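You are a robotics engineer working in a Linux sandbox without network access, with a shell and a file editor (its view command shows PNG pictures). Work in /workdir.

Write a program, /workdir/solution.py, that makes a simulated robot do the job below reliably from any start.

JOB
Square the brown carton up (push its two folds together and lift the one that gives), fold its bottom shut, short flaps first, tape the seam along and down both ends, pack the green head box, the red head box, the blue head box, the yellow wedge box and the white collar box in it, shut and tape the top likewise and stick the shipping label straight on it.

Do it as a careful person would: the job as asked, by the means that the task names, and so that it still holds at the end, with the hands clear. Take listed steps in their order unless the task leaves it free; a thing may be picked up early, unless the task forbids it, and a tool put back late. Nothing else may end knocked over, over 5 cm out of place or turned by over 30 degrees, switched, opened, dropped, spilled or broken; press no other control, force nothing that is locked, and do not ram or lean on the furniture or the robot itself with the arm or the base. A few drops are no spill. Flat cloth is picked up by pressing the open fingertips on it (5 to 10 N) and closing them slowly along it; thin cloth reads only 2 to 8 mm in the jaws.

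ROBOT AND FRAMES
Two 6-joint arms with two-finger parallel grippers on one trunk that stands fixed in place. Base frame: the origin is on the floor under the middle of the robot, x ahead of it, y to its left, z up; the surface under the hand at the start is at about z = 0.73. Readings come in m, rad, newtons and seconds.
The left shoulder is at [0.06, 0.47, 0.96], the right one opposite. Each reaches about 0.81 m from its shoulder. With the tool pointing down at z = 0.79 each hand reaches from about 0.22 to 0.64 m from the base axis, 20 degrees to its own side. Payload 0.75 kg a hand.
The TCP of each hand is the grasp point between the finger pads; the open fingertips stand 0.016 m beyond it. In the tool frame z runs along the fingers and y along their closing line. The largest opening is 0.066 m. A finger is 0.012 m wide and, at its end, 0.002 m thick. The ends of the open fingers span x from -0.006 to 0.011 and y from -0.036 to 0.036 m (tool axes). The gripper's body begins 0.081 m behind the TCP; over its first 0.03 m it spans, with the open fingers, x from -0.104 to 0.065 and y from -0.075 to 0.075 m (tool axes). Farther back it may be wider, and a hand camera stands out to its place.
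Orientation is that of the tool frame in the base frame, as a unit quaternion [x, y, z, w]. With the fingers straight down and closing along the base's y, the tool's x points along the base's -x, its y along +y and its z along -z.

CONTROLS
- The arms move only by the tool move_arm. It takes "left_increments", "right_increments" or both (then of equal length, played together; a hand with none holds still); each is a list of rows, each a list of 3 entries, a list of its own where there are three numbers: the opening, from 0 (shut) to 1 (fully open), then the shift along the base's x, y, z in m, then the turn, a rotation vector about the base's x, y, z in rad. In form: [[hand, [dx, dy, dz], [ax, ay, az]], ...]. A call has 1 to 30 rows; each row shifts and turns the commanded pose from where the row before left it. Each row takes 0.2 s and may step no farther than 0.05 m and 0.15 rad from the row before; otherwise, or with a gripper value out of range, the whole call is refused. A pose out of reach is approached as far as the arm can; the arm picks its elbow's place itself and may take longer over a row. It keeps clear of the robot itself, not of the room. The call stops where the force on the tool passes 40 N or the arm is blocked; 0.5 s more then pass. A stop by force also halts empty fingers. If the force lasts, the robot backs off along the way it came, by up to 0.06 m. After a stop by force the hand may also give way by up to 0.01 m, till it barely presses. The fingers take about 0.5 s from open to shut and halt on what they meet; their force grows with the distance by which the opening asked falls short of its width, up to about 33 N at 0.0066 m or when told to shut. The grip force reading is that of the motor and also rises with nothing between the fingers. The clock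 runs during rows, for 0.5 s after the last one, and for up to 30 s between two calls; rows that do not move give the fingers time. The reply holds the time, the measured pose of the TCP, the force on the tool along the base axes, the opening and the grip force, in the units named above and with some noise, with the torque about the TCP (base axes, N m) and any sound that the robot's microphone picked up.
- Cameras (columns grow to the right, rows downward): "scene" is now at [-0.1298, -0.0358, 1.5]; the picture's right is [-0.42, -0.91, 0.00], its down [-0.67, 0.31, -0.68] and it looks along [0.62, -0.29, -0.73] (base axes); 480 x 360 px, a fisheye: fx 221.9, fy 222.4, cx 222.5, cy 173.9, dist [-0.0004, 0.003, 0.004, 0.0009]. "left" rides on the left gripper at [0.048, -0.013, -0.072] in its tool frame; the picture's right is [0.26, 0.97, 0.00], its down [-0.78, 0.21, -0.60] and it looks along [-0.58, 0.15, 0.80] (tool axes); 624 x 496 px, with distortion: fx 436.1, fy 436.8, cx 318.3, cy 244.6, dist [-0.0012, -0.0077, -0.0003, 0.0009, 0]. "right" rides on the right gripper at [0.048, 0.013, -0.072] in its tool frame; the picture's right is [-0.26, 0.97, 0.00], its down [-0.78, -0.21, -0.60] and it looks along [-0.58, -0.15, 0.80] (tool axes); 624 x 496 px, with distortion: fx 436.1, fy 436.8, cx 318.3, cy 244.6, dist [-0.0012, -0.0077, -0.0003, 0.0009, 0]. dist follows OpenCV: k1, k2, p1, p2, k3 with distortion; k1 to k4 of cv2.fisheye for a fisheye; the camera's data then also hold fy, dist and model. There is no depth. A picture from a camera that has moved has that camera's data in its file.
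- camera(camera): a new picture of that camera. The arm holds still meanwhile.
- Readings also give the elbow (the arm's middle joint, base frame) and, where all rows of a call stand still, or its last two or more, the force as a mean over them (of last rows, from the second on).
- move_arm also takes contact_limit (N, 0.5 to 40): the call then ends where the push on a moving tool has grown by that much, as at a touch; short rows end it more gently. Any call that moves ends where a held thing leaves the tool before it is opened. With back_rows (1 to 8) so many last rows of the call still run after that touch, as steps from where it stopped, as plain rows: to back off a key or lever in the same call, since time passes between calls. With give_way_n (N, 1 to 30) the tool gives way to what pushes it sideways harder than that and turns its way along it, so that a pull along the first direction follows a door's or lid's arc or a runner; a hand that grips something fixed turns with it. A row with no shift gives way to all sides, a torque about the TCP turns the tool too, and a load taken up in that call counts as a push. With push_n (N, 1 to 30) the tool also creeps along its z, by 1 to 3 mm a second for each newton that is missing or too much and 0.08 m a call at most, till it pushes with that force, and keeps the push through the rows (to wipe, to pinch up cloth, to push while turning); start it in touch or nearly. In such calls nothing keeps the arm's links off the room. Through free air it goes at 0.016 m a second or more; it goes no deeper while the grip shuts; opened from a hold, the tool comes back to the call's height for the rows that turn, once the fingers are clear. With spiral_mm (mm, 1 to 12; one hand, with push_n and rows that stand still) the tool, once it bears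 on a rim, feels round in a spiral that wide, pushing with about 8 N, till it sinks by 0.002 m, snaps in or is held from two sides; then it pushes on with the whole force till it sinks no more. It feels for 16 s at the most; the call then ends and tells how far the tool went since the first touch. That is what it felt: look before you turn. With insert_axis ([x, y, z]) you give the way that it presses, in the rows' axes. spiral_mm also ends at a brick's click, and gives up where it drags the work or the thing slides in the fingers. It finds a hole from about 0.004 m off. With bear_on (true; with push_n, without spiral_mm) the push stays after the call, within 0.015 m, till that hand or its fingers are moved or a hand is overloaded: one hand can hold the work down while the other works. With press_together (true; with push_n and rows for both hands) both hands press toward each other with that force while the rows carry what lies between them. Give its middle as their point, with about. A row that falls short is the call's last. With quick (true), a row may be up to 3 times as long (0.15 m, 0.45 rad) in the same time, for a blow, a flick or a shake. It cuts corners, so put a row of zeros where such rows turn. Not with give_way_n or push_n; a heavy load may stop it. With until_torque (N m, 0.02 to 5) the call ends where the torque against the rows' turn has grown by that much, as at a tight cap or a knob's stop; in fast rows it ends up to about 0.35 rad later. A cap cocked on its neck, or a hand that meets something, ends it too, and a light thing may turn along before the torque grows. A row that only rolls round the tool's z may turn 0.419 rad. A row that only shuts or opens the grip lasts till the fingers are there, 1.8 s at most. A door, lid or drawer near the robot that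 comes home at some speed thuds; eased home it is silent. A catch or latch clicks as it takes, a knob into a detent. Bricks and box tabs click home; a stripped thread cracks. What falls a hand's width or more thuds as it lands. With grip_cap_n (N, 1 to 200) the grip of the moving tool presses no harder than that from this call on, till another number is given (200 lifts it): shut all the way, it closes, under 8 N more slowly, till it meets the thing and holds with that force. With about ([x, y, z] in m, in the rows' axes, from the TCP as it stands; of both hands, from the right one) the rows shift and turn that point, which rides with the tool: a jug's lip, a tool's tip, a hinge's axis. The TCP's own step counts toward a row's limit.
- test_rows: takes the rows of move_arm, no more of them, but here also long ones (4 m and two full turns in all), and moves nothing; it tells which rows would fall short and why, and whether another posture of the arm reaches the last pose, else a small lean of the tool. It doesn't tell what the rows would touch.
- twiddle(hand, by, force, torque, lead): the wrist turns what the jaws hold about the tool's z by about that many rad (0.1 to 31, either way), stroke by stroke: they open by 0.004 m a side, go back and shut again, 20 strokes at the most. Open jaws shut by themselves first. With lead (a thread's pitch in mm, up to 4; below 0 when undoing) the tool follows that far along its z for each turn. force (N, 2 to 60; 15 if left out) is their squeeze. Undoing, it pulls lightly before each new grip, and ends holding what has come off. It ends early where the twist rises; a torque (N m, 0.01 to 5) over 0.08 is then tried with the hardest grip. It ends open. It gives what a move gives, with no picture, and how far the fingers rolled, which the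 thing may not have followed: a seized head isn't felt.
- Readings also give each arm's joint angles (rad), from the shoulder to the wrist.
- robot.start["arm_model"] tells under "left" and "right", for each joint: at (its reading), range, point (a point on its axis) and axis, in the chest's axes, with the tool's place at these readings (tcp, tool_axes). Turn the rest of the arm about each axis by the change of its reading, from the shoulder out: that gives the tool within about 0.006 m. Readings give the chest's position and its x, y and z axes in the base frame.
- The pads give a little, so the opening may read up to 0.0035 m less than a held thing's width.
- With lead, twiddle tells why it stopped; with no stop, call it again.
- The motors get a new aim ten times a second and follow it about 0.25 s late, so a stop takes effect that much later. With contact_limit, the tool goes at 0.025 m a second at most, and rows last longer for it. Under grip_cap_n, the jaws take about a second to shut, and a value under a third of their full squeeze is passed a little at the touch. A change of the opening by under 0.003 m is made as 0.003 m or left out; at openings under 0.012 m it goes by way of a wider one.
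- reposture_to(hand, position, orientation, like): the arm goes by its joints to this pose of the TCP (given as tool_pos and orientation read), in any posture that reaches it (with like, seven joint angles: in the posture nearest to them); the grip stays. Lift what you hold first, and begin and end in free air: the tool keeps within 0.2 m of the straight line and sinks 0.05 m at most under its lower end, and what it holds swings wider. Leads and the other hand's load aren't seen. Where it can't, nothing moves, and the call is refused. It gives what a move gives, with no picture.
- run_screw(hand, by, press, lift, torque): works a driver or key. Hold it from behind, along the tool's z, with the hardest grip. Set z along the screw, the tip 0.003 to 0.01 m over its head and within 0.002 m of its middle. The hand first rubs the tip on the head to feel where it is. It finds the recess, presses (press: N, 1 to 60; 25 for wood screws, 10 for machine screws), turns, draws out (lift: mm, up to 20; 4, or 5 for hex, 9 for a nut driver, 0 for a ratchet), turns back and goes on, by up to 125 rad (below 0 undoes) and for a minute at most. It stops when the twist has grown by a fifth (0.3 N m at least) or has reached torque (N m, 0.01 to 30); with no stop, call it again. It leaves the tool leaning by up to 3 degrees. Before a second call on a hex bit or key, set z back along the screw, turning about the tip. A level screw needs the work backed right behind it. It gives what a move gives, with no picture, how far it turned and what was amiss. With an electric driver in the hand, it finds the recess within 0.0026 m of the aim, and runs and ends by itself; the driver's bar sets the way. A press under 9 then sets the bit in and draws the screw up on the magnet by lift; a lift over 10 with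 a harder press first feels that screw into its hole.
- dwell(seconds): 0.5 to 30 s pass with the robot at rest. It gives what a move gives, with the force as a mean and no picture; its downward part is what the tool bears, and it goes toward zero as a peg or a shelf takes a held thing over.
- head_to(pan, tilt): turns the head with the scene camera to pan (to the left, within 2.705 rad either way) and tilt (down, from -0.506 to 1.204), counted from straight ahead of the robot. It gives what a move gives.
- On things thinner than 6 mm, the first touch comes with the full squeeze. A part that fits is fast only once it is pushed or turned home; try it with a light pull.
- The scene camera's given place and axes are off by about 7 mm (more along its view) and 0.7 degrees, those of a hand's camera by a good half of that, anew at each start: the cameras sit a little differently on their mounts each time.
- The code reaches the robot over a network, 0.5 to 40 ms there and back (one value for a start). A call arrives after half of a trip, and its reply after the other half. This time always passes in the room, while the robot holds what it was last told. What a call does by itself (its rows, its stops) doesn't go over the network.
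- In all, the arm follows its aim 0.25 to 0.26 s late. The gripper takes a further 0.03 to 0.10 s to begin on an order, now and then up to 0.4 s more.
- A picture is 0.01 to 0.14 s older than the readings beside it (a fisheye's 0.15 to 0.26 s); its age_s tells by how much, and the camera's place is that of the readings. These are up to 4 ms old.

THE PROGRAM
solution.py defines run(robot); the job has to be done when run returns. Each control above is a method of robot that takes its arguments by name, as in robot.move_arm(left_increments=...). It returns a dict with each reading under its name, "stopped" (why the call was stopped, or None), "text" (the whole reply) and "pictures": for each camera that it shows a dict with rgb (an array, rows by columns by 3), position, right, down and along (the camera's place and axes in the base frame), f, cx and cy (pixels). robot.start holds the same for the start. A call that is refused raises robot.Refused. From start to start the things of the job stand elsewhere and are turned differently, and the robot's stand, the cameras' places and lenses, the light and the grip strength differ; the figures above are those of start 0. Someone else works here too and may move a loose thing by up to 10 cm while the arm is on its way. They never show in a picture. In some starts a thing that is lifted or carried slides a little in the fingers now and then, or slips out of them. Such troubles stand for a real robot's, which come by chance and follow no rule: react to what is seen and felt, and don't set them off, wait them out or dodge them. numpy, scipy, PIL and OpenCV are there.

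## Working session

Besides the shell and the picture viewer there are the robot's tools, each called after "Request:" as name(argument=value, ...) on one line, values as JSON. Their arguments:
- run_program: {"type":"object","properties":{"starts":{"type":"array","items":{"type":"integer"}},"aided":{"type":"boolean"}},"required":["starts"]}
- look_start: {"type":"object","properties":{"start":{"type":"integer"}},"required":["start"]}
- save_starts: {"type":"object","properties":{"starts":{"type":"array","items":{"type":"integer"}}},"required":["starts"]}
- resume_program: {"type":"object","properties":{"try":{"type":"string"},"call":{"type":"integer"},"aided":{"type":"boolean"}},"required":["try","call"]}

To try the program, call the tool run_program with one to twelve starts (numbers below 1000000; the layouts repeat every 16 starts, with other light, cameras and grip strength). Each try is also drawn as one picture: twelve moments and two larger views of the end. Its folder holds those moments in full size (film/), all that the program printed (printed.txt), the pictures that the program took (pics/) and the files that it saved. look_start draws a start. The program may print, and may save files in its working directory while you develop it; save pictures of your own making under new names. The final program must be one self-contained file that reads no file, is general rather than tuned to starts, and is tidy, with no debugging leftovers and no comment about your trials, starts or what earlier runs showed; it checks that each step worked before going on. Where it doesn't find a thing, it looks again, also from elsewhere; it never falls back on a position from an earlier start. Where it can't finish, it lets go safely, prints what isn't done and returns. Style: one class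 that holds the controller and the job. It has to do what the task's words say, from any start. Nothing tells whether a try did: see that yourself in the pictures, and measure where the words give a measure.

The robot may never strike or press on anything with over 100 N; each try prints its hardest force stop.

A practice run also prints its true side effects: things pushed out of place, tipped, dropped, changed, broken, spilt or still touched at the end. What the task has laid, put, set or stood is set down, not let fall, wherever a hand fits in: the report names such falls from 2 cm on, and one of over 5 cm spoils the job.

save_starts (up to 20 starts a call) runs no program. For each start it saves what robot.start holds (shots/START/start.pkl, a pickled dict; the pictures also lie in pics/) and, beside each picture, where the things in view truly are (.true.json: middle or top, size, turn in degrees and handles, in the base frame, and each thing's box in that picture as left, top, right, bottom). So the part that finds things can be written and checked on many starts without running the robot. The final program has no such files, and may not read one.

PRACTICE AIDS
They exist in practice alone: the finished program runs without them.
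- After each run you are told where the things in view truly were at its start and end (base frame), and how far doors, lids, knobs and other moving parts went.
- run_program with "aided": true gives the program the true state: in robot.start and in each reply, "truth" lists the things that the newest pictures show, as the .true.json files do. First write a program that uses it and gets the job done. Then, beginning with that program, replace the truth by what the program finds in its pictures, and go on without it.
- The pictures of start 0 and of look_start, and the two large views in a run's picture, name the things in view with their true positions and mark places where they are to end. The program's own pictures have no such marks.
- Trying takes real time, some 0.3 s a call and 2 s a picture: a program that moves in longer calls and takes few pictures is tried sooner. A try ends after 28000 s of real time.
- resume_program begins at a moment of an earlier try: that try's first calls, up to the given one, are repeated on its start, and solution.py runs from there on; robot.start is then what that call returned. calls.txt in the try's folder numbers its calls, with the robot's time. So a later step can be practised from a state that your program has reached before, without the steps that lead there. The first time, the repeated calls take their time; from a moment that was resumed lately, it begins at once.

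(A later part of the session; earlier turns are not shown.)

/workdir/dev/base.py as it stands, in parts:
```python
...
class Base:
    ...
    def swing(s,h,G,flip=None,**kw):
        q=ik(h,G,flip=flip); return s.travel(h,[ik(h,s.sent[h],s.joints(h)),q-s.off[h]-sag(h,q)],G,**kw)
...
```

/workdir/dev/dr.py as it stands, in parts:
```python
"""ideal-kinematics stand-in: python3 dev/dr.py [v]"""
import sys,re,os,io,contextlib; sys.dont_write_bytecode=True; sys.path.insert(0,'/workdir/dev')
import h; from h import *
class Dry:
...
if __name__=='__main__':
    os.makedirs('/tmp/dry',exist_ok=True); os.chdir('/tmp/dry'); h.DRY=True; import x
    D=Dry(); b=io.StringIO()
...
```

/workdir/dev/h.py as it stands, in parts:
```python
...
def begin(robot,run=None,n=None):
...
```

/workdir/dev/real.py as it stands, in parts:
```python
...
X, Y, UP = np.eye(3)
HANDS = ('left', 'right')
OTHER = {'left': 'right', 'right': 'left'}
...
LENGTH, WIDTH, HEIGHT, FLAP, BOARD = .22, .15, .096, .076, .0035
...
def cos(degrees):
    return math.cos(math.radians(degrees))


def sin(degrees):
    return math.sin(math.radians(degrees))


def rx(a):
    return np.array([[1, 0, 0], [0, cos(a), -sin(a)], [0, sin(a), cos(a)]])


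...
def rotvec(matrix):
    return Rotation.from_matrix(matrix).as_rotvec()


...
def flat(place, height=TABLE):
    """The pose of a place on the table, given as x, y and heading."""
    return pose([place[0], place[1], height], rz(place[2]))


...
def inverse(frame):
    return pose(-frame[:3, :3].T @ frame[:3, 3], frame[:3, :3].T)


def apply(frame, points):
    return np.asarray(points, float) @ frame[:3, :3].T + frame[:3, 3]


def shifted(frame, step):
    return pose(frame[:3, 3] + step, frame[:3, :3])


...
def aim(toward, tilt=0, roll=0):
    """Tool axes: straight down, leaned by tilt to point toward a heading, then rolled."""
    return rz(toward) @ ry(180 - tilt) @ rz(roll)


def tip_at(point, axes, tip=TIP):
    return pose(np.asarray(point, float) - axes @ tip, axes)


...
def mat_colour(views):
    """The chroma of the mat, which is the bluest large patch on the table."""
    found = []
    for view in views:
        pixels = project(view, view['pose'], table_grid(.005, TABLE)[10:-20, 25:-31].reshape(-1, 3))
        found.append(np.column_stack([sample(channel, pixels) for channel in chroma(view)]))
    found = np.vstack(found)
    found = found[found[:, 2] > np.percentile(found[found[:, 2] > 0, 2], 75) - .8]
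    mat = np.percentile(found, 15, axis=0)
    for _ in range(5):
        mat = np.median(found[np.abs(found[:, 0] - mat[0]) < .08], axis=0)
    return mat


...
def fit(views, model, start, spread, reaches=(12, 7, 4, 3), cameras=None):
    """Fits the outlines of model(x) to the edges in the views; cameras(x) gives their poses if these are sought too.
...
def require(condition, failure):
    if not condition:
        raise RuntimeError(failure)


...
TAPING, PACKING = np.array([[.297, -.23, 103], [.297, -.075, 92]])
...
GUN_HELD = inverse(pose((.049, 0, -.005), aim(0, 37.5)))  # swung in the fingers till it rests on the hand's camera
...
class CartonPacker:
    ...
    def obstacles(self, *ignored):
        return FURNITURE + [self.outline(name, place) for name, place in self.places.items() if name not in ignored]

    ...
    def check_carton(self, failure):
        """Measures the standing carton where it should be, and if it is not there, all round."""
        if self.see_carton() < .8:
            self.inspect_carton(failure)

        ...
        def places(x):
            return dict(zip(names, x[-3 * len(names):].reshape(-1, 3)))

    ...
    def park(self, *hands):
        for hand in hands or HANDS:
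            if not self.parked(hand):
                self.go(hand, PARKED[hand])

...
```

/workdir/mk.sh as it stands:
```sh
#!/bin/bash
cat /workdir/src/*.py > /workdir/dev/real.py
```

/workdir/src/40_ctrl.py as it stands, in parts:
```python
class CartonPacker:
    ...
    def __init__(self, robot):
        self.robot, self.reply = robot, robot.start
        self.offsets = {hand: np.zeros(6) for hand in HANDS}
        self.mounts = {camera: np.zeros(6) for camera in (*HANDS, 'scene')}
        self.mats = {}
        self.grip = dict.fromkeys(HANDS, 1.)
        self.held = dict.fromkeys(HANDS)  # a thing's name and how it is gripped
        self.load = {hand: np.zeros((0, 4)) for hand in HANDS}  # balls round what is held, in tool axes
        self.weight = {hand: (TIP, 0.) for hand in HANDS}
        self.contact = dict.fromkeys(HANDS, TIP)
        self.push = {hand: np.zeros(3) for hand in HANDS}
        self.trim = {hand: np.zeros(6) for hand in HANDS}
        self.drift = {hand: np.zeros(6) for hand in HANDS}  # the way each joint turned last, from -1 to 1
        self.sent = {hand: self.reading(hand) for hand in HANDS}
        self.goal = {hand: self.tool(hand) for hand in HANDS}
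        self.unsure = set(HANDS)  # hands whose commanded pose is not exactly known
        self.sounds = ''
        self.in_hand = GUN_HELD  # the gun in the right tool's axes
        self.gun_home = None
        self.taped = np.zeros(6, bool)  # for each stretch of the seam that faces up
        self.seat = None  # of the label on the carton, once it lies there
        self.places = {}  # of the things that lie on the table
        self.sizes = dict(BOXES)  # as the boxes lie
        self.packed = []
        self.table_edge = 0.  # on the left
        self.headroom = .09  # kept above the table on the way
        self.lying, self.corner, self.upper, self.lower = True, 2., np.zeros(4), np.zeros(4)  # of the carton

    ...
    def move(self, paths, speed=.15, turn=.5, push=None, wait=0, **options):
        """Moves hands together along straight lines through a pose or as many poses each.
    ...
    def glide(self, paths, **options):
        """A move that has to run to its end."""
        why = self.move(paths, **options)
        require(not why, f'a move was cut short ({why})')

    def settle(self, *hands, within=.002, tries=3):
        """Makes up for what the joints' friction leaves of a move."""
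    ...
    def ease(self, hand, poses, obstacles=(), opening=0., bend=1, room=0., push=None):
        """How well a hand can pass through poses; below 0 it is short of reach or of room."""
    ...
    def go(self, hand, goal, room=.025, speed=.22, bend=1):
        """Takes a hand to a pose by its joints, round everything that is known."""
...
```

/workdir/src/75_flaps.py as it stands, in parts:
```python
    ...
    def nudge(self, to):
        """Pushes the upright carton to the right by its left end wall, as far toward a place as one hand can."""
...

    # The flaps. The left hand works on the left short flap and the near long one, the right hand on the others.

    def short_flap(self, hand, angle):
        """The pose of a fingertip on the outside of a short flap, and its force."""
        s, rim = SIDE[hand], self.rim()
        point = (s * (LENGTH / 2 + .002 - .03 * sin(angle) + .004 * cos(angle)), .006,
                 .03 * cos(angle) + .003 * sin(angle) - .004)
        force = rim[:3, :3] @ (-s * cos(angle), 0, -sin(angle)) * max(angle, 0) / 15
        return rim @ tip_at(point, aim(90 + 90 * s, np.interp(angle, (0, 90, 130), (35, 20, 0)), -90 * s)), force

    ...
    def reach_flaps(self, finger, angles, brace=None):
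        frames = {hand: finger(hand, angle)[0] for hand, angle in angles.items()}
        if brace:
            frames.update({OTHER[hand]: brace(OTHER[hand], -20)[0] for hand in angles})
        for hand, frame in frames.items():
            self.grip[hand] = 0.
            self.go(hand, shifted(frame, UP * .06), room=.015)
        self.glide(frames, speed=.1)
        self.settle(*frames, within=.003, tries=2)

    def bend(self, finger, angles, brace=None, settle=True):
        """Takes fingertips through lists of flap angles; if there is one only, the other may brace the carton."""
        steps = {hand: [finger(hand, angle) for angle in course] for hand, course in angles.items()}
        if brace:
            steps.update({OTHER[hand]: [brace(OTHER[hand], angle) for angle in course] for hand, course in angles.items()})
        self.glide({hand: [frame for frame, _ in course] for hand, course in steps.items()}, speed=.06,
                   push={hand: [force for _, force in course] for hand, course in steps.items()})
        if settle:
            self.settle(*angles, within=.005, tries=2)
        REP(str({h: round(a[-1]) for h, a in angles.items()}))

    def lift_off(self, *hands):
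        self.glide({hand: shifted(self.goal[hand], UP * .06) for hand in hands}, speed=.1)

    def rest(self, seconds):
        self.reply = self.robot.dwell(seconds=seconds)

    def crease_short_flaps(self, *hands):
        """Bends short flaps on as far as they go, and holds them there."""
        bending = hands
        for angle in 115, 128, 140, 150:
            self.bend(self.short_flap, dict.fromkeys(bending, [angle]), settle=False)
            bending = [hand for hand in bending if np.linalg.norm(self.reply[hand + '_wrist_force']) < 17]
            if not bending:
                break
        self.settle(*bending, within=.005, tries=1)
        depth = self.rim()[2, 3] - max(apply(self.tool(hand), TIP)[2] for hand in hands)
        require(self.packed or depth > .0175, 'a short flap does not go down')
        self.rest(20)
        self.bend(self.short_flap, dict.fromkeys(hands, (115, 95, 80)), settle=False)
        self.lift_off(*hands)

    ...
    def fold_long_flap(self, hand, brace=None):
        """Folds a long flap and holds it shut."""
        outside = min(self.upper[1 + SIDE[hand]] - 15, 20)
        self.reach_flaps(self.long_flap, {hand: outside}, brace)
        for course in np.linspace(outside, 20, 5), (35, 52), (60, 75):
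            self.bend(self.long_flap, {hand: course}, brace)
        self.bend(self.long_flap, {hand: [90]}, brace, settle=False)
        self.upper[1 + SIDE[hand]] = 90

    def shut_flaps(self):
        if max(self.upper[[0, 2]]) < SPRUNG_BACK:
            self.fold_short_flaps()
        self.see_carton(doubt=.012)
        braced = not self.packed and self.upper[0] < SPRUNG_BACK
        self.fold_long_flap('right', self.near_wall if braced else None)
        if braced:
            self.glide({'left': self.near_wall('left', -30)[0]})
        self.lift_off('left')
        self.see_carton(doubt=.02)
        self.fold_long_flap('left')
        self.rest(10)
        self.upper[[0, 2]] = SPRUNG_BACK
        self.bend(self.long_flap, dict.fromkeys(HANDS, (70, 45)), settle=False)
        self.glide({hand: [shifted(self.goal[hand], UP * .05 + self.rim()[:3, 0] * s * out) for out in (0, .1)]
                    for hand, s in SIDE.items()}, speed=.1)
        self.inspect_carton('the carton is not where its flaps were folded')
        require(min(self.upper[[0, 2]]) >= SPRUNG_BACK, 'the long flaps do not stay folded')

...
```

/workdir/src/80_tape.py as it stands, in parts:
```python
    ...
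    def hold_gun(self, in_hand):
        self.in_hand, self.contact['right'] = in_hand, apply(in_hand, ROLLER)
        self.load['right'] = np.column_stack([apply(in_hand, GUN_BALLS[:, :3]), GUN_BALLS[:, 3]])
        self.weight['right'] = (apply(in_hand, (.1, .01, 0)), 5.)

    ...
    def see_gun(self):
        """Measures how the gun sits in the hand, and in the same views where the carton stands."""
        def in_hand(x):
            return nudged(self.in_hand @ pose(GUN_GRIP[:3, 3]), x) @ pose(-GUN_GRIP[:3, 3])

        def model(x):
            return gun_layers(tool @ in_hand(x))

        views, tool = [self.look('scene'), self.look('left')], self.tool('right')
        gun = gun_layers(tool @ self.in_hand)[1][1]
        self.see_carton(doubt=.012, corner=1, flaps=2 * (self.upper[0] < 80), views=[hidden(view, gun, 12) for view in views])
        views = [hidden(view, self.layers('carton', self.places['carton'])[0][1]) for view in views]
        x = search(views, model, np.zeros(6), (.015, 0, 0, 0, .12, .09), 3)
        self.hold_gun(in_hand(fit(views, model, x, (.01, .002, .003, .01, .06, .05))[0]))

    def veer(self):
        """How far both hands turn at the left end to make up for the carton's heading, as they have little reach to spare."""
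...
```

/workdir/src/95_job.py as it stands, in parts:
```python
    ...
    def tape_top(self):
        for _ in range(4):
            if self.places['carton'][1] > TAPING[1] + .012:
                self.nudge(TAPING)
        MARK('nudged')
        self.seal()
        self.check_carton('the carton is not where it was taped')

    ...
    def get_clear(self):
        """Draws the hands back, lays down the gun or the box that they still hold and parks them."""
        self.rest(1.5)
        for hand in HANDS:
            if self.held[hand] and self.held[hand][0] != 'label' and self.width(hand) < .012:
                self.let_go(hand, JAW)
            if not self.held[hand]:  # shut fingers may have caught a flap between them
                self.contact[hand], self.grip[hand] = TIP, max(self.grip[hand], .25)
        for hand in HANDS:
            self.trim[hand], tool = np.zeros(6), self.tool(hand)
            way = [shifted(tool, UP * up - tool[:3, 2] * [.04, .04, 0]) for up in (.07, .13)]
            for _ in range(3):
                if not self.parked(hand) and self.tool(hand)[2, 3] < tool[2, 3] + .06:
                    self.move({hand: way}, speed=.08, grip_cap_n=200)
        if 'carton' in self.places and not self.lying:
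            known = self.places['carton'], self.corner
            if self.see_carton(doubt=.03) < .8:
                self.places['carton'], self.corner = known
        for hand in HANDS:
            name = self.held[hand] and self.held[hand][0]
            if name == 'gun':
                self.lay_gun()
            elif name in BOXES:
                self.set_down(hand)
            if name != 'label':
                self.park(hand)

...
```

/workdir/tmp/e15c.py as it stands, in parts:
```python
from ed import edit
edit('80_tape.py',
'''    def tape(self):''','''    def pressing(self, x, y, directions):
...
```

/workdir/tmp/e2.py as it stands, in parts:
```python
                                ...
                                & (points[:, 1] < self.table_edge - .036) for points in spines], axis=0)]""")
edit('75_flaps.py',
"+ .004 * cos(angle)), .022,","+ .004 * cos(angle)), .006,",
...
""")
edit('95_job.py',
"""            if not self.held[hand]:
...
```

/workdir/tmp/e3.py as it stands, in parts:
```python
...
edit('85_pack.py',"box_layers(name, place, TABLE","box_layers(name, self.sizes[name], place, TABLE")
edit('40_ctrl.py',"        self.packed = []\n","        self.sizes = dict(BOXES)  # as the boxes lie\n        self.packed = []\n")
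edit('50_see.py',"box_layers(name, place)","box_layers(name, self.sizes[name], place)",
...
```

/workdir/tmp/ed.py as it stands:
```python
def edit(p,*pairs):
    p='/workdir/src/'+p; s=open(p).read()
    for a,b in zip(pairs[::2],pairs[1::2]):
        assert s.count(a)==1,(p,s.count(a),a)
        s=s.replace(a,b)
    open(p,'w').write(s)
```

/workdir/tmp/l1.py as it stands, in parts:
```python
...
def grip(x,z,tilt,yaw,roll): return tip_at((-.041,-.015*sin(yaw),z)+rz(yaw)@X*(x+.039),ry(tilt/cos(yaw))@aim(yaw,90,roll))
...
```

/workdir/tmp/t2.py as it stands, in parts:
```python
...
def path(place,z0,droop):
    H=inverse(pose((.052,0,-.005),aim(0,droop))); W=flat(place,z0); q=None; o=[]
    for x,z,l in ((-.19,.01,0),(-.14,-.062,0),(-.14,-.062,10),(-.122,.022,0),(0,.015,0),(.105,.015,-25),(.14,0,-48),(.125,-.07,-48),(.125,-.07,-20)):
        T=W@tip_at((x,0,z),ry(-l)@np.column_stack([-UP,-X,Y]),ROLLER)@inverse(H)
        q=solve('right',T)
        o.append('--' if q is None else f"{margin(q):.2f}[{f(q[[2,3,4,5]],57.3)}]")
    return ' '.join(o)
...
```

```bash
cd /workdir/tmp && cat > e1.py <<'E'
from ed import edit
edit('75_flaps.py',
"""        point = (s * (LENGTH / 2 + .002 - .03 * sin(angle) + .004 * cos(angle)), .006,
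""","""        point = (s * (LENGTH / 2 + .002 - .03 * sin(angle) + .004 * cos(angle)), .022 if self.packed else .006,
""",
"""        self.glide(frames, speed=.1)
        self.settle(*frames, within=.003, tries=2)
""","""        self.glide(frames, speed=.1)
        self.settle(*frames, within=.003, tries=2)
        self.bending.update({hand: [finger, angle, angle] for hand, angle in angles.items()})
""",
"""        if settle:
            self.settle(*angles, within=.005, tries=2)
""","""        for hand, course in angles.items():
            self.bending[hand][2] = course[-1]
        if settle:
            self.settle(*angles, within=.005, tries=2)
""",
"""        self.glide({hand: shifted(self.goal[hand], UP * .06) for hand in hands}, speed=.1)
""","""        self.bending = {hand: way for hand, way in self.bending.items() if hand not in hands}
        self.glide({hand: shifted(self.goal[hand], UP * .06) for hand in hands}, speed=.1)
""",
"""        bending = hands
        for angle in 115, 128, 140, 150:
            self.bend(self.short_flap, dict.fromkeys(bending, [angle]), settle=False)
            bending = [hand for hand in bending if np.linalg.norm(self.reply[hand + '_wrist_force']) < 17]
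            if not bending:
                break
        self.settle(*bending, within=.005, tries=1)
""","""        free = hands
        for angle in 115, 128, 140, 150:
            self.bend(self.short_flap, dict.fromkeys(free, [angle]), settle=False)
            free = [hand for hand in free if np.linalg.norm(self.reply[hand + '_wrist_force']) < 17]
            if not free:
                break
        self.settle(*free, within=.005, tries=1)
""",
"""        for course in np.linspace(outside, 20, 5), (35, 52), (60, 75):
            self.bend(self.long_flap, {hand: course}, brace)
""","""        for course in np.linspace(outside, 20, 5), (35, 52):
            self.bend(self.long_flap, {hand: course}, brace)
        if brace:  # the short flaps now give way, and the fingertip must not shoot on to the seam
            self.trim[hand][:2] = 0
        self.bend(self.long_flap, {hand: (60, 75)}, brace, settle=not brace)
""",
"""        self.bend(self.long_flap, dict.fromkeys(HANDS, (70, 45)), settle=False)
""","""        self.bend(self.long_flap, dict.fromkeys(HANDS, (70, 45)), settle=False)
        self.bending = {}
""",
"""    # The flaps. The left""","""    def swing(self, to):
        \"\"\"Pushes one end of the upright carton across, if it is well off the middle line of a place.\"\"\"
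        frame = flat(self.places['carton'])
        miss, end = max(((apply(inverse(frame) @ flat(to), X * end)[1], end) for end in (-.08, .08)), key=lambda m: abs(m[0]))
        if abs(miss) < .02:
            return
        side = -np.sign(miss)

        def beside(axes, out):
            return frame @ tip_at((end, side * (WIDTH / 2 + .006 + out), .07), axes)

        def comfort(hand, axes):
            return min(self.ease(hand, [beside(axes, .018)], self.obstacles()),
                       self.ease(hand, [beside(axes, -abs(miss))], self.obstacles('carton')))

        hand, axes = max(((hand, rx(-side * lean) @ aim(toward, tilt)) for hand in HANDS for lean in (12, 25)
                          for toward in (0, 180) for tilt in (10, 30, 45)), key=lambda way: comfort(*way))
        print('#swing', hand, axes[:, 2].round(2), round(miss, 3), end, round(comfort(hand, axes), 2))
        self.park(OTHER[hand])
        self.grip[hand] = 0.
        self.go(hand, beside(axes, .018))
        self.settle(hand, within=.003, tries=2)
        self.glide({hand: beside(axes, -abs(miss))}, speed=.04, push={hand: frame[:3, 1] * -3 * side})
        self.glide({hand: shifted(beside(axes, .018 - abs(miss)), UP * .04)}, speed=.08)
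        self.places['carton'] = self.places['carton'] + np.r_[frame[:2, 1] * miss / 2, np.degrees(miss / end) / 2]
        self.park(hand)
        self.check_carton('the carton is not where it was pushed')

    # The flaps. The left""")
edit('40_ctrl.py',"""        self.sounds = ''
""","""        self.bending = {}  # for a hand at a flap: its poses by the flap's angle, the first angle and the present one
        self.sounds = ''
""")
edit('95_job.py',"""        self.rest(1.5)
        for hand in HANDS:
""","""        self.rest(1.5)
        for hand in HANDS:
            if hand in self.bending:
                finger, first, last = self.bending.pop(hand)
                self.move({hand: [finger(hand, angle)[0] for angle in np.linspace(last, first, 7)[1:]]}, speed=.08)
""",
"""                self.nudge(TAPING)
""","""                self.nudge(TAPING)
            else:
                self.swing(TAPING)
""","for _ in range(4):\n            if self.places['carton'][1] >","for _ in range(5):\n            if self.places['carton'][1] >")
edit('80_tape.py',"""        self.hold_gun(in_hand(fit(views, model, x, (.01, .002, .003, .01, .06, .05))[0]))
""","""        self.hold_gun(in_hand(fit(views, model, x, (.01, .002, .003, .01, .06, .05))[0]))
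        require(abs(rotvec((inverse(GUN_HELD) @ self.in_hand)[:3, :3])[1]) < .11, 'the tape gun has slid in the fingers')
""")
E
python3 e1.py && cd .. && ./mk.sh && python3 dev/dr.py | tail -8 && cat > tmp/sw.py <<'E'
import sys; sys.dont_write_bytecode=True; sys.path.insert(0,'/workdir/dev')
import h; from h import *
import dr
os.makedirs('/tmp/dry',exist_ok=True); os.chdir('/tmp/dry'); h.DRY=True
for place in [(.324,-.237,89),(.33,-.23,103),(.27,-.23,103),(.29,-.24,118),(.275,-.23,90),(.32,-.26,115)]:
    D=dr.Dry(); R,J,mark,rep=begin(D,'100_start95',565); J.places['carton']=np.array(place)
    try:
        for _ in range(3): J.swing(TAPING)
    except BaseException as e: print('ERR',repr(e)[:200])
    print(place,J.places['carton'],D.worst)
for r,n in (('100_start95',513),('100_start95',600)):
    pass
E
python3 tmp/sw.py 2>&1 | grep -v "^[0-9]* see" | cut -c1-250
```

```text
#gap 5 -4 ['attempt:2171', 'pack:1905']
#gap 4 -6 ['attempt:2171', 'pack:1905']
#gap -11 32 ['fold_long_flap:1670', 'reach_flaps:1599']
#nudge left [-0.77  0.13 -0.63] 11
#took [True, True, True, True, True, True] [True, True, True] False
#way right 0 -90 -0.034 1.0
#gap 77 -14 ['lay_label:1998', 'take_label:1980']
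#gun [0. 0. 0.] 0
#swing right [ 0.5   0.37 -0.78] 0.046 0.08 0.35
   [566] heard rip
#gap 206 -11 ['swing:1548']
   [567] heard rip
   [568] heard rip
   [569] heard rip
   [570] heard rip
(0.324, -0.237, 89) [  0.301  -0.237 105.641] {}
#swing right [ 0.17  0.42 -0.89] 0.032 -0.08 0.4
   [566] heard rip
#gap 206 -9 ['swing:1548']
   [567] heard rip
   [568] heard rip
   [569] heard rip
   [570] heard rip
#swing right [ 0.17  0.42 -0.89] 0.033 0.08 0.35
   [571] heard rip
   [572] heard rip
   [573] heard rip
   [574] heard rip
(0.33, -0.23, 103) [  0.298  -0.234 103.376] {}
#swing right [-0.5  -0.18 -0.85] -0.026 -0.08 -0.12
   [566] heard rip
ERR RuntimeError('the right hand cannot reach [ 0.19 -0.33  0.82]')
(0.27, -0.23, 103) [  0.27  -0.23 103.  ] {}
#swing right [ 0.17 -0.2  -0.96] -0.032 0.08 -0.95
   [566] heard rip
#gap 206 -36 ['swing:1548']
   [567] heard rip
   [568] heard rip
   [569] heard rip
   [570] heard rip
(0.29, -0.24, 118) [  0.304  -0.233 106.691] {}
#swing right [-0.17 -0.2  -0.96] -0.04 -0.08 -0.17
   [566] heard rip
ERR RuntimeError('the right hand cannot reach [ 0.17 -0.31  0.82]')
(0.275, -0.23, 90) [ 0.275 -0.23  90.   ] {}
#swing right [ 0.17  0.42 -0.89] 0.025 -0.08 0.39
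   [566] heard rip
#gap 206 -9 ['swing:1548']
   [567] heard rip
   [568] heard rip
   [569] heard rip
   [570] heard rip
(0.32, -0.26, 115) [  0.309  -0.265 106.119] {}
```

```bash
cd /workdir/tmp && cat > e2.py <<'E'
from ed import edit
edit('75_flaps.py',
"""        if abs(miss) < .02:
            return
        side""","""        side""",
"for lean in (12, 25)","for lean in (4, 14, 25)",
"""        print('#swing', hand""","""        if abs(miss) < .02 or comfort(hand, axes) < 0:
            return
        print('#swing', hand""",
'if it is well off the middle line of a place.','if it is well off the middle line of a place and within reach.')
E
python3 e2.py && cd .. && ./mk.sh && python3 tmp/sw.py 2>&1 | grep -v "^[0-9]* see\|heard" | cut -c1-250; grep -n "#gap" -r src dev/*.py | head -3; cat clean.py
```

```text
#swing right [ 0.5   0.37 -0.78] 0.046 0.08 0.35
#gap 206 -11 ['swing:1548']
(0.324, -0.237, 89) [  0.301  -0.237 105.641] {}
#swing right [ 0.17  0.42 -0.89] 0.032 -0.08 0.4
#gap 206 -9 ['swing:1548']
#swing right [ 0.17  0.42 -0.89] 0.033 0.08 0.35
(0.33, -0.23, 103) [  0.298  -0.234 103.376] {}
(0.27, -0.23, 103) [  0.27  -0.23 103.  ] {}
(0.29, -0.24, 118) [  0.29  -0.24 118.  ] {}
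(0.275, -0.23, 90) [ 0.275 -0.23  90.   ] {}
#swing right [ 0.17  0.42 -0.89] 0.025 -0.08 0.39
#gap 206 -9 ['swing:1548']
(0.32, -0.26, 115) [  0.309  -0.265 106.119] {}
dev/h.py:97:    if min(a,b)<-.003: print('#gap',f'{a*1e3:.0f} {b*1e3:.0f}',[f'{f.name}:{f.lineno}' for f in traceback.extract_stack() if 'real' in f.filename][-3:-1])
"""dev/real.py -> dev/final.py without the development hooks"""
import re,ast
s=open('/workdir/dev/real.py').read()
s=''.join(l for l in s.splitlines(True) if not re.match(r"\s*(REP\(|MARK\(|TRACE\(|print\('#)",l))
s=s.replace('def work(self, first=0):','def work(self):').replace('list(enumerate(steps))[first:]','enumerate(steps)')
ast.parse(s); assert not re.search(r'REP|MARK|TRACE',s)
open('/workdir/dev/final.py','w').write(s); print(len(s.splitlines()),'lines; longest',max(map(len,s.splitlines())))
```

```bash
cd /workdir && cat src/00_head.py; sed -n 60,170p src/10_geom.py; sed -n 1,60p src/20_kin.py; cat src/60_boxes.py
```

```text
"""Squares, tapes, packs and labels a carton with two arms.

Poses are 4 x 4 matrices in the base frame. Lengths are in metres, forces in newtons, joint angles in
radians and all other angles in degrees.
"""
import math
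from functools import partial
from itertools import product, takewhile

import cv2
import numpy as np
from scipy.ndimage import map_coordinates
from scipy.spatial.transform import Rotation

X, Y, UP = np.eye(3)
HANDS = ('left', 'right')
OTHER = {'left': 'right', 'right': 'left'}
SIDE = {'left': 1, 'right': -1}

# The arms.
SHOULDER = {hand: np.array([.06, .47 * SIDE[hand], .96]) for hand in HANDS}
UPPER_ARM, FOREARM, TOOL, ELBOW_BEND = .3059, .3, .1997, .1957
LIMITS = np.array([[-3.054, 3.054], [-1.815, 1.2217], [.035, 3.106],
                   [-3.054, 3.054], [-1.8326, 2.199], [-3.054, 3.054]])
SERVO_GIVE = 1 / np.array([75., 260., 150., 38., 95., 40.])  # rad per N m, seen by the motors
LINK_GIVE = np.array([0, .0002, .0005, .006, .005, 0])  # rad per N m, unseen by the motors
DROOP = np.array([0, .0027, .0028, .01, .01, 0])  # rad per N m of the arm's own weight
STICTION = np.array([.003, .003, .002, .003, .003, .004])  # rad
LOADED_STICTION = np.array([0, .0009, .0015, 0, 0, 0])  # rad per N m of the arm's own weight
STRIDE = np.array([1, 1, .8, .45, .45, .3])  # how much of the arm each joint swings
JAW = .066
TIP = np.array([.0035, 0, .017])
LENS = {hand: (np.array([.048, -.013 * SIDE[hand], -.072]), np.array([-.58, .15 * SIDE[hand], .8]))
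        for hand in HANDS}
FINGER_BALLS = np.array([[.0035, .002, .011, .006], [.002, .006, -.005, .01],
                         [0, .011, -.025, .015], [-.003, .016, -.05, .02]])
PALM_BALLS = np.array(
    [[x, y, -.095, .022] for x in (-.02, .01) for y in (-.055, -.028, 0, .028, .055)]
    + [[-.085, 0, -.108, .034], [-.05, 0, -.12, .025], [.05, .013, -.08, .018], [.05, -.013, -.08, .018],
       [0, 0, -.135, .04], [0, 0, -.17, .04], [0, 0, -.2, .045]])

# The things.
TABLE = .73
LENGTH, WIDTH, HEIGHT, FLAP, BOARD = .22, .15, .096, .076, .0035
SPRUNG_BACK = 53  # where a long flap stays once it has been creased
BOXES = {'green': (.092, .03, .03), 'red': (.098, .033, .033), 'blue': (.104, .035, .035),
         'yellow': (.07, .04, .03), 'white': (.08, .045, .028)}
BOX_WEIGHTS = {'green': 3., 'red': 4., 'blue': 5., 'yellow': 1., 'white': 1.}
LABEL, FEEDER = (.114, .076), (.118, .12, .075)
GUN_HEIGHT = .029  # of its handle's middle as it lies; the gun's x runs from there to its nose
ROLLER = np.array([.231, -.0326, 0])
ROLL = np.array([.1285, .0265, 0])


def inverse(frame):
    return pose(-frame[:3, :3].T @ frame[:3, 3], frame[:3, :3].T)


def apply(frame, points):
    return np.asarray(points, float) @ frame[:3, :3].T + frame[:3, 3]


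def shifted(frame, step):
    return pose(frame[:3, 3] + step, frame[:3, :3])


def nudged(frame, twist):
    return frame @ pose(twist[:3], rotation(twist[3:]))


def difference(a, b):
    """The shift and the rotation vector from pose a to pose b."""
    return np.r_[b[:3, 3] - a[:3, 3], rotvec(b[:3, :3] @ a[:3, :3].T)]


def moved(frame, twist):
    return pose(frame[:3, 3] + twist[:3], rotation(twist[3:]) @ frame[:3, :3])


def blend(a, b, share):
    return moved(a, difference(a, b) * share)


def aim(toward, tilt=0, roll=0):
    """Tool axes: straight down, leaned by tilt to point toward a heading, then rolled."""
    return rz(toward) @ ry(180 - tilt) @ rz(roll)


def tip_at(point, axes, tip=TIP):
    return pose(np.asarray(point, float) - axes @ tip, axes)


def eye_at(hand, point, distance, axes):
    """The tool pose from which that hand's camera looks at a point."""
    place, along = LENS[hand]
    return tip_at(point, axes, place + distance * unit(along))


# Shapes are lists of convex parts, each an array of its corners.

CUBE = np.array([[x, y, z] for x in (-.5, .5) for y in (-.5, .5) for z in (-.5, .5)])


def slab(size, middle=(0, 0, 0)):
    return CUBE * size + middle


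def drum(middle, radius, low, high):
    return np.array([[radius * cos(a), radius * sin(a), z] for a in range(0, 360, 15) for z in (low, high)]) + middle


def placed(frame, parts):
    return [apply(frame, part) for part in parts]


def bounds(frame, parts):
    """A box round parts that are given in a frame, as its pose and half its size."""
    low, high = np.vstack(parts).min(0), np.vstack(parts).max(0)
    return frame @ pose((low + high) / 2), (high - low) / 2


def region(low, high):
    return bounds(pose(), [low, high])


def carton_parts(corner=90., upper=(0, 0, 0, 0), lower=(0, 0, 0, 0)):
    """Walls and flaps about the carton's middle, in the order -y, -x, +y, +x; a flap is shut at 90 degrees."""
    long, short = X * LENGTH, np.array([-cos(corner), sin(corner), 0]) * WIDTH
    ring = np.array([long, 0 * long, short, short + long]) - (long + short) / 2
    parts = []
    for k in range(4):
        run = ring[(k + 1) % 4] - ring[k]
        size = np.linalg.norm(run)
        wall = pose(ring[k] + run / 2, rz(bearing(run))) @ pose(Y * BOARD / 2)
        half = HEIGHT / 2 - .004 * (k % 2)
        parts.append(apply(wall, slab((size, BOARD, 2 * half))))
        for end, angle in ((1, upper[k]), (-1, lower[k])):
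            hinge = wall @ pose(UP * end * half, rx(end * angle))
            parts.append(apply(hinge, slab((size - .006, BOARD, FLAP), UP * end * FLAP / 2)))
    return parts


def lying_pose(place, corner):
    """The carton lying on a long wall, whose middle is at the place and whose left fold is toward its heading."""
    return flat(place, TABLE + BOARD) @ pose([-cos(corner) * WIDTH / 2, 0, sin(corner) * WIDTH / 2], rx(90))


def gun_layers(frame):
    handle = np.vstack([slab((.134, .022, .022), X * .002), slab((.134, .013, .031), X * .002)])
    span = apply(pose((.197, .005, 0), rz(-64.5)), slab((.098, .001, .048)))
    return [('red', placed(frame, [handle, drum(ROLL, .0375, .025, .026)])),
            ('brown', placed(frame, [drum(ROLL, .053, -.0255, .0255), span, drum(ROLLER, .013, -.024, .024)]))]


def feeder_layers(place):
    """The place is that of the label; its heading leads from the loose end to the feeder."""
    label = slab((*LABEL, .0002), UP * FEEDER[2])
    body = slab(FEEDER, (.026, 0, FEEDER[2] / 2))
    return [('paper', placed(flat(place), [label])), ('grey', placed(flat(place), [label, body]))]


def box_layers(name, size, place, floor=TABLE):
    return [(name, placed(flat(place, floor), [slab(size, UP * size[2] / 2)]))]


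# Kinematics.

def chain(hand, q):
    """The tool's pose, and a point on each joint's axis with its direction."""
    s, d = -SIDE[hand], np.degrees(q)
    waist = rz(s * d[0])
    elbow = SHOULDER[hand] + waist @ ry(d[1] + math.degrees(ELBOW_BEND))[:, 2] * UPPER_ARM
    forearm = waist @ ry(d[1] + d[2])
    wrist = elbow + forearm[:, 2] * FOREARM
    palm = forearm @ rz(s * d[3]) @ ry(d[4])
    points = np.array([SHOULDER[hand], SHOULDER[hand], elbow, elbow, wrist, wrist])
    axes = np.array([s * UP, waist[:, 1], waist[:, 1], s * forearm[:, 2], palm[:, 1], s * palm[:, 2]])
    return pose(wrist + palm[:, 2] * TOOL, palm @ rz(s * d[5])), points, axes


def forward(hand, q):
    return chain(hand, q)[0]


def solve(hand, frame, near=None, bend=1):
    """Joint angles for a tool pose, or None: those nearest to near, else those with the wrist bent that way."""
    s, wrist = -SIDE[hand], frame[:3, 3] - frame[:3, 2] * TOOL - SHOULDER[hand]
    reach = np.linalg.norm(wrist)
    if not .05 < reach < UPPER_ARM + FOREARM - 1e-4:
        return None
    waist, pitch = math.atan2(wrist[1], wrist[0]), math.acos(wrist[2] / reach)
    upper = pitch - math.acos((UPPER_ARM ** 2 + reach ** 2 - FOREARM ** 2) / (2 * UPPER_ARM * reach))
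    fore = pitch + math.acos((FOREARM ** 2 + reach ** 2 - UPPER_ARM ** 2) / (2 * FOREARM * reach))
    m = (rz(math.degrees(waist)) @ ry(math.degrees(fore))).T @ frame[:3, :3]
    found = []
    for b in (bend,) if near is None else (1, -1):
        q = np.array([s * waist, upper - ELBOW_BEND, fore - upper + ELBOW_BEND,
                      s * math.atan2(b * m[1, 2], b * m[0, 2]), b * math.acos(np.clip(m[2, 2], -1, 1)),
                      s * math.atan2(b * m[2, 1], -b * m[2, 0])])
        if near is None:
            return q
        q[[3, 5]] += 2 * np.pi * np.round((near - q)[[3, 5]] / (2 * np.pi))
        found.append(q)
    return min(found, key=lambda q: np.abs(q - near).sum())


def margin(q):
    """How far the joints are from their limits and the elbow from being straight."""
    return -1. if q is None else min(np.min(q - LIMITS[:, 0]), np.min(LIMITS[:, 1] - q), q[2] - .55)


def gravity(hand, q):
    """The torque of the arm's own weight on each joint."""
    tool, points, axes = chain(hand, q)
    shoulder, elbow, wrist = points[::2]
    masses = ((.8, shoulder + .7 * (elbow - shoulder), 2), (.7, (elbow + wrist) / 2, 3),
              (1., wrist + .085 * tool[:3, 2] - .008 * tool[:3, 0], 6))
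    torque = np.zeros(6)
    for mass, middle, joints in masses:
        arm = middle - points[:joints]
        torque[:joints] += 9.81 * mass * (arm[:, 0] * axes[:joints, 1] - arm[:, 1] * axes[:joints, 0])
    return torque


    # Finding everything.

    def parked(self, hand):
        return np.linalg.norm(difference(self.goal[hand], PARKED[hand])) < .02

    def park(self, *hands):
        for hand in hands or HANDS:
            if not self.parked(hand):
                self.go(hand, PARKED[hand])

    def survey(self):
        """Finds the things, and learns from them how the arms and the cameras truly stand."""
        self.park()
        self.reply = self.robot.head_to(**HEAD)
        taken = [(self.look('scene'), self.reply)]
        for hand, (middle, directions) in SURVEY.items():
            for direction in directions:
                self.go(hand, eye_at(hand, [*middle, TABLE], .36, aim(*direction)))
                taken.append((self.look(hand), self.reply))
            self.park(hand)
        views, latest = [view for view, _ in taken], self.reply
        for camera in (*HANDS, 'scene'):
            self.mats[camera] = mat_colour([view for view in views if view['camera'] == camera])
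        for view, self.reply in taken:
            self.classify(view)
        self.reply = latest
        for name in ('carton', *BOXES):
            place = next((place for view in views if (place := self.spot(view, name)) is not None), None)
            if place is not None:
                self.places[name] = place
        require('carton' in self.places, 'the carton is not to be seen')
        require(np.median(self.calibrate(views)) > 60, 'the cameras do not agree on where the things are')
        self.headroom = .04
        view = self.look('scene')
        self.table_edge = left_edge(view, self.mats['scene'])
        print('#edge', round(self.table_edge, 3))
        for name in TITLES:
            if name in self.places and self.refind(view, name):
                continue
            self.places[name] = self.spot(view, name)
            if self.places[name] is None:
                del self.places[name]
                self.seek(name)

    # The small boxes. A grip is the tool's pose in the axes of a box, from the middle of its underside.

    @staticmethod
    def approach(hand, place, grip, lean=0):
        """The poses from which a hand looks at a box, comes down on it and grips it."""
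        grasp = flat(place) @ pose(UP * (.015 + .0003 * abs(lean)), rx(lean)) @ pose(-UP * .015) @ grip
        return [eye_at(hand, apply(flat(place), UP * .015), .2, grasp[:3, :3]), shifted(grasp, UP * .045), grasp]

    def grips(self, name, place, obstacles, shapes, least=0.):
        """The ways to take a box by its long sides, the best first; a shape is a hand, tilt, lean, shift and height."""
        found = []
        for toward, (hand, tilt, lean, shift, height) in product((0, 180), shapes):
            grip = turned(rz(toward)) @ pose((shift, 0, height), aim(0, tilt))
            ease = self.ease(hand, self.approach(hand, place, grip, lean), obstacles, self.sizes[name][1] + .022)
            if ease > least:
                flaws = abs(tilt - PACKING_TILT) / 500 + abs(lean) / 70 + abs(shift) * 4 + .15 * (hand == 'right')
                found.append((flaws - min(ease, .2), hand, grip, lean))
        return [way[1:] for way in sorted(found, key=lambda way: way[0])]

    def packing_grips(self, name, place, least=0.):
        shapes = [(hand, PACKING_TILT, 0, s * (LANES[name][0] - HAND_LANE), GRIP_HEIGHTS[name]) for hand, s in SIDE.items()]
        return self.grips(name, place, [*self.obstacles(name, 'carton'), OPEN_CARTON], shapes, least)

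    def tip_over(self, name):
        """Pushes a box that stands on its end over to the side where it has most room."""
        _, width, height = self.sizes[name]
        others, ways = self.obstacles(name), []
        for hand, side, tilt, turn in product(HANDS, (90, -90), (20, 0, -15), (0, 90, -90, 180)):
            frame = flat(self.places[name] + UP * side)
            path = [frame @ tip_at((x, 0, height + z), aim(turn, tilt))
                    for x, z in ((-width / 2 - .03, .03), (-width / 2 - .03, -.016), (.025, -.016), (.025, .04))]
            bed = apply(frame, [(width / 2 + height * share, 0, .01) for share in (.5, 1)])
            room = min(distances(bed, others).min(), self.table_edge - bed[1, 1], .08)
            ways.append((min(self.ease(hand, path, others), .05) * 10 + room, hand, path, np.r_[bed[0, :2], bearing(frame[:, 0])]))
        _, hand, (above, *path), place = max(ways, key=lambda way: way[0])
        self.park(OTHER[hand])
        self.grip[hand] = 0.
        self.go(hand, above)
        self.glide({hand: path}, speed=.05)
        self.sizes[name], self.places[name] = BOXES[name], place

    def pick(self, name, choose):
        """Takes a box up from the table by the first of the ways that choose(place) gives; returns the hand or None."""
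        for _ in range(8):
            if self.sizes[name][2] > .06:
                self.tip_over(name)
            expected, (length, width, height) = self.places[name], self.sizes[name]
            way = next(iter(choose(expected)), None)
            if way is None:
                return None
            hand, grip, lean = way
            self.park(OTHER[hand])
            self.grip[hand] = 1.
            self.go(hand, self.approach(hand, expected, grip, lean)[0])
            view = self.look(hand)
            if not self.refind(view, name):
                self.seek(name)
                continue
            self.see_stance(view, name)
            place = self.places[name]
            place[2] = expected[2] + wrap(place[2] - expected[2], 180)
            if np.hypot(*(place - expected)[:2]) > .015 or abs(place[2] - expected[2]) > 12 or self.sizes[name][2] != height:
                continue
            _, above, grasp = self.approach(hand, place, grip, lean)
            self.grip[hand] = min((width + .024) / JAW, 1.)
            self.glide({hand: above})
            self.settle(hand, tries=2)
            if not self.move({hand: grasp}, speed=.08):
                self.settle(hand, tries=3)
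                self.jaws(hand, 0)
                if abs(self.width(hand) - width) < .006:
                    self.held[hand] = name, grip, self.places.pop(name)
                    self.weight[hand] = (apply(inverse(grip), UP * height / 2), BOX_WEIGHTS[name])
                    self.load[hand] = np.array([[*apply(inverse(grip), (x, 0, height / 2)), .025]
                                                for x in (.015 - length / 2, 0, length / 2 - .015)])
                    self.glide({hand: shifted(grasp, UP * .055)}, speed=.1)
                    return hand
                self.jaws(hand, width + .024)
            self.glide({hand: above})
        raise RuntimeError(f'the {TITLES[name]} could not be picked up')

    def let_go(self, hand, opening):
        self.held[hand], self.weight[hand], self.load[hand] = None, (TIP, 0.), np.zeros((0, 4))
        self.jaws(hand, opening)

    def in_the_way(self, name):
        length, width, _ = self.sizes[name]
        edge = [(x * length, y * width, 0) for x in (-.5, 0, .5) for y in (-.5, .5)]
        return distances(apply(flat(self.places[name]), edge), WORK_AREA).min() < 0

    def free_places(self, name, place):
        """The places where a box would be clear of everything, the nearest first."""
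        length, width, _ = self.sizes[name]
        spares = np.mgrid[.23:.6:.025, -.49:.49:.025, -180:180:30].reshape(3, -1).T
        along = np.column_stack([np.cos(np.radians(spares[:, 2])), np.sin(np.radians(spares[:, 2])), 0 * spares[:, 2]])
        spines = [spares * [1, 1, 0] + UP * (TABLE + .005) + along * (length - width) * k for k in (-.5, 0, .5)]
        spares = spares[np.all([(distances(points, self.obstacles(name)) > .055) & (distances(points, WORK_AREA) > .035)
                                & (points[:, 1] < self.table_edge - .036) for points in spines], axis=0)]
        return spares[np.argsort(np.hypot(*(spares - place)[:, :2].T) + np.abs(wrap(spares[:, 2] - place[2])) / 3000)]

    def spare_place(self, name, spares, hand, grip):
        """The first of the places where a hand can set a box down so that it can be packed from there."""
        others = self.obstacles(name)
        for spare in spares[np.linalg.norm(spares[:, :2] - SHOULDER[hand][:2], axis=1) < .7]:
            if (self.ease(hand, self.approach(hand, spare, grip), others, self.sizes[name][1] + .022) > .1
                    and self.packing_grips(name, spare, .1)):
                return spare
        return None

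    def ways_aside(self, name, place):
        spares = self.free_places(name, place)
        shapes = product(HANDS, (20, 0, 30, 40, 50, -15, -30), (0, -10, 10, -20, 20), (0, -.018), [.026])
        ways = self.grips(name, place, self.obstacles(name, self.lying and 'carton'), shapes)[:20]
        return (way for way in ways if self.spare_place(name, spares, *way[:2]) is not None)

    def review(self):
        """Looks whether the boxes still lie where they did."""
        view = self.look('scene')
        for name in BOXES:
            if name in self.places:
                self.refind(view, name)

    def set_down(self, hand):
        """Sets the box in a hand on a free place, or else back where it came from."""
        name, grip, place = self.held[hand]
        self.review()
        spare = self.spare_place(name, self.free_places(name, place), hand, grip)
        spare = place if spare is None else spare
        down = flat(spare) @ grip
        self.go(hand, shifted(down, UP * .055), room=.012)
        self.glide({hand: shifted(down, UP * .012)}, speed=.1)
        self.settle(hand, within=.004, tries=1)
        self.glide({hand: shifted(down, -UP * .002)}, speed=.04)
        self.let_go(hand, self.sizes[name][1] + .024)
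        self.places[name] = spare
        self.glide({hand: shifted(down, UP * .06)})

    def set_aside(self, name):
        """Moves a box to a better place; tells whether there was a way to."""
        hand = self.pick(name, lambda place: self.ways_aside(name, place))
        if hand:
            self.set_down(hand)
        return bool(hand)

    def free_up(self, name):
        """Moves a box to a better place, or else the nearest box that can be moved."""
        lying = [other for other in BOXES if other in self.places]
        lying.sort(key=lambda other: np.linalg.norm((self.places[other] - self.places[name])[:2]))
        return any(self.set_aside(other) for other in lying[:3])

    def clear_work_area(self):
        for _ in range(4):
            for name in sorted(BOXES, key=lambda name: -self.places[name][1]):
                if self.in_the_way(name):
                    self.free_up(name)
            self.park()
            self.review()
            if not any(map(self.in_the_way, BOXES)):
                return
        raise RuntimeError('the work area could not be cleared')
```

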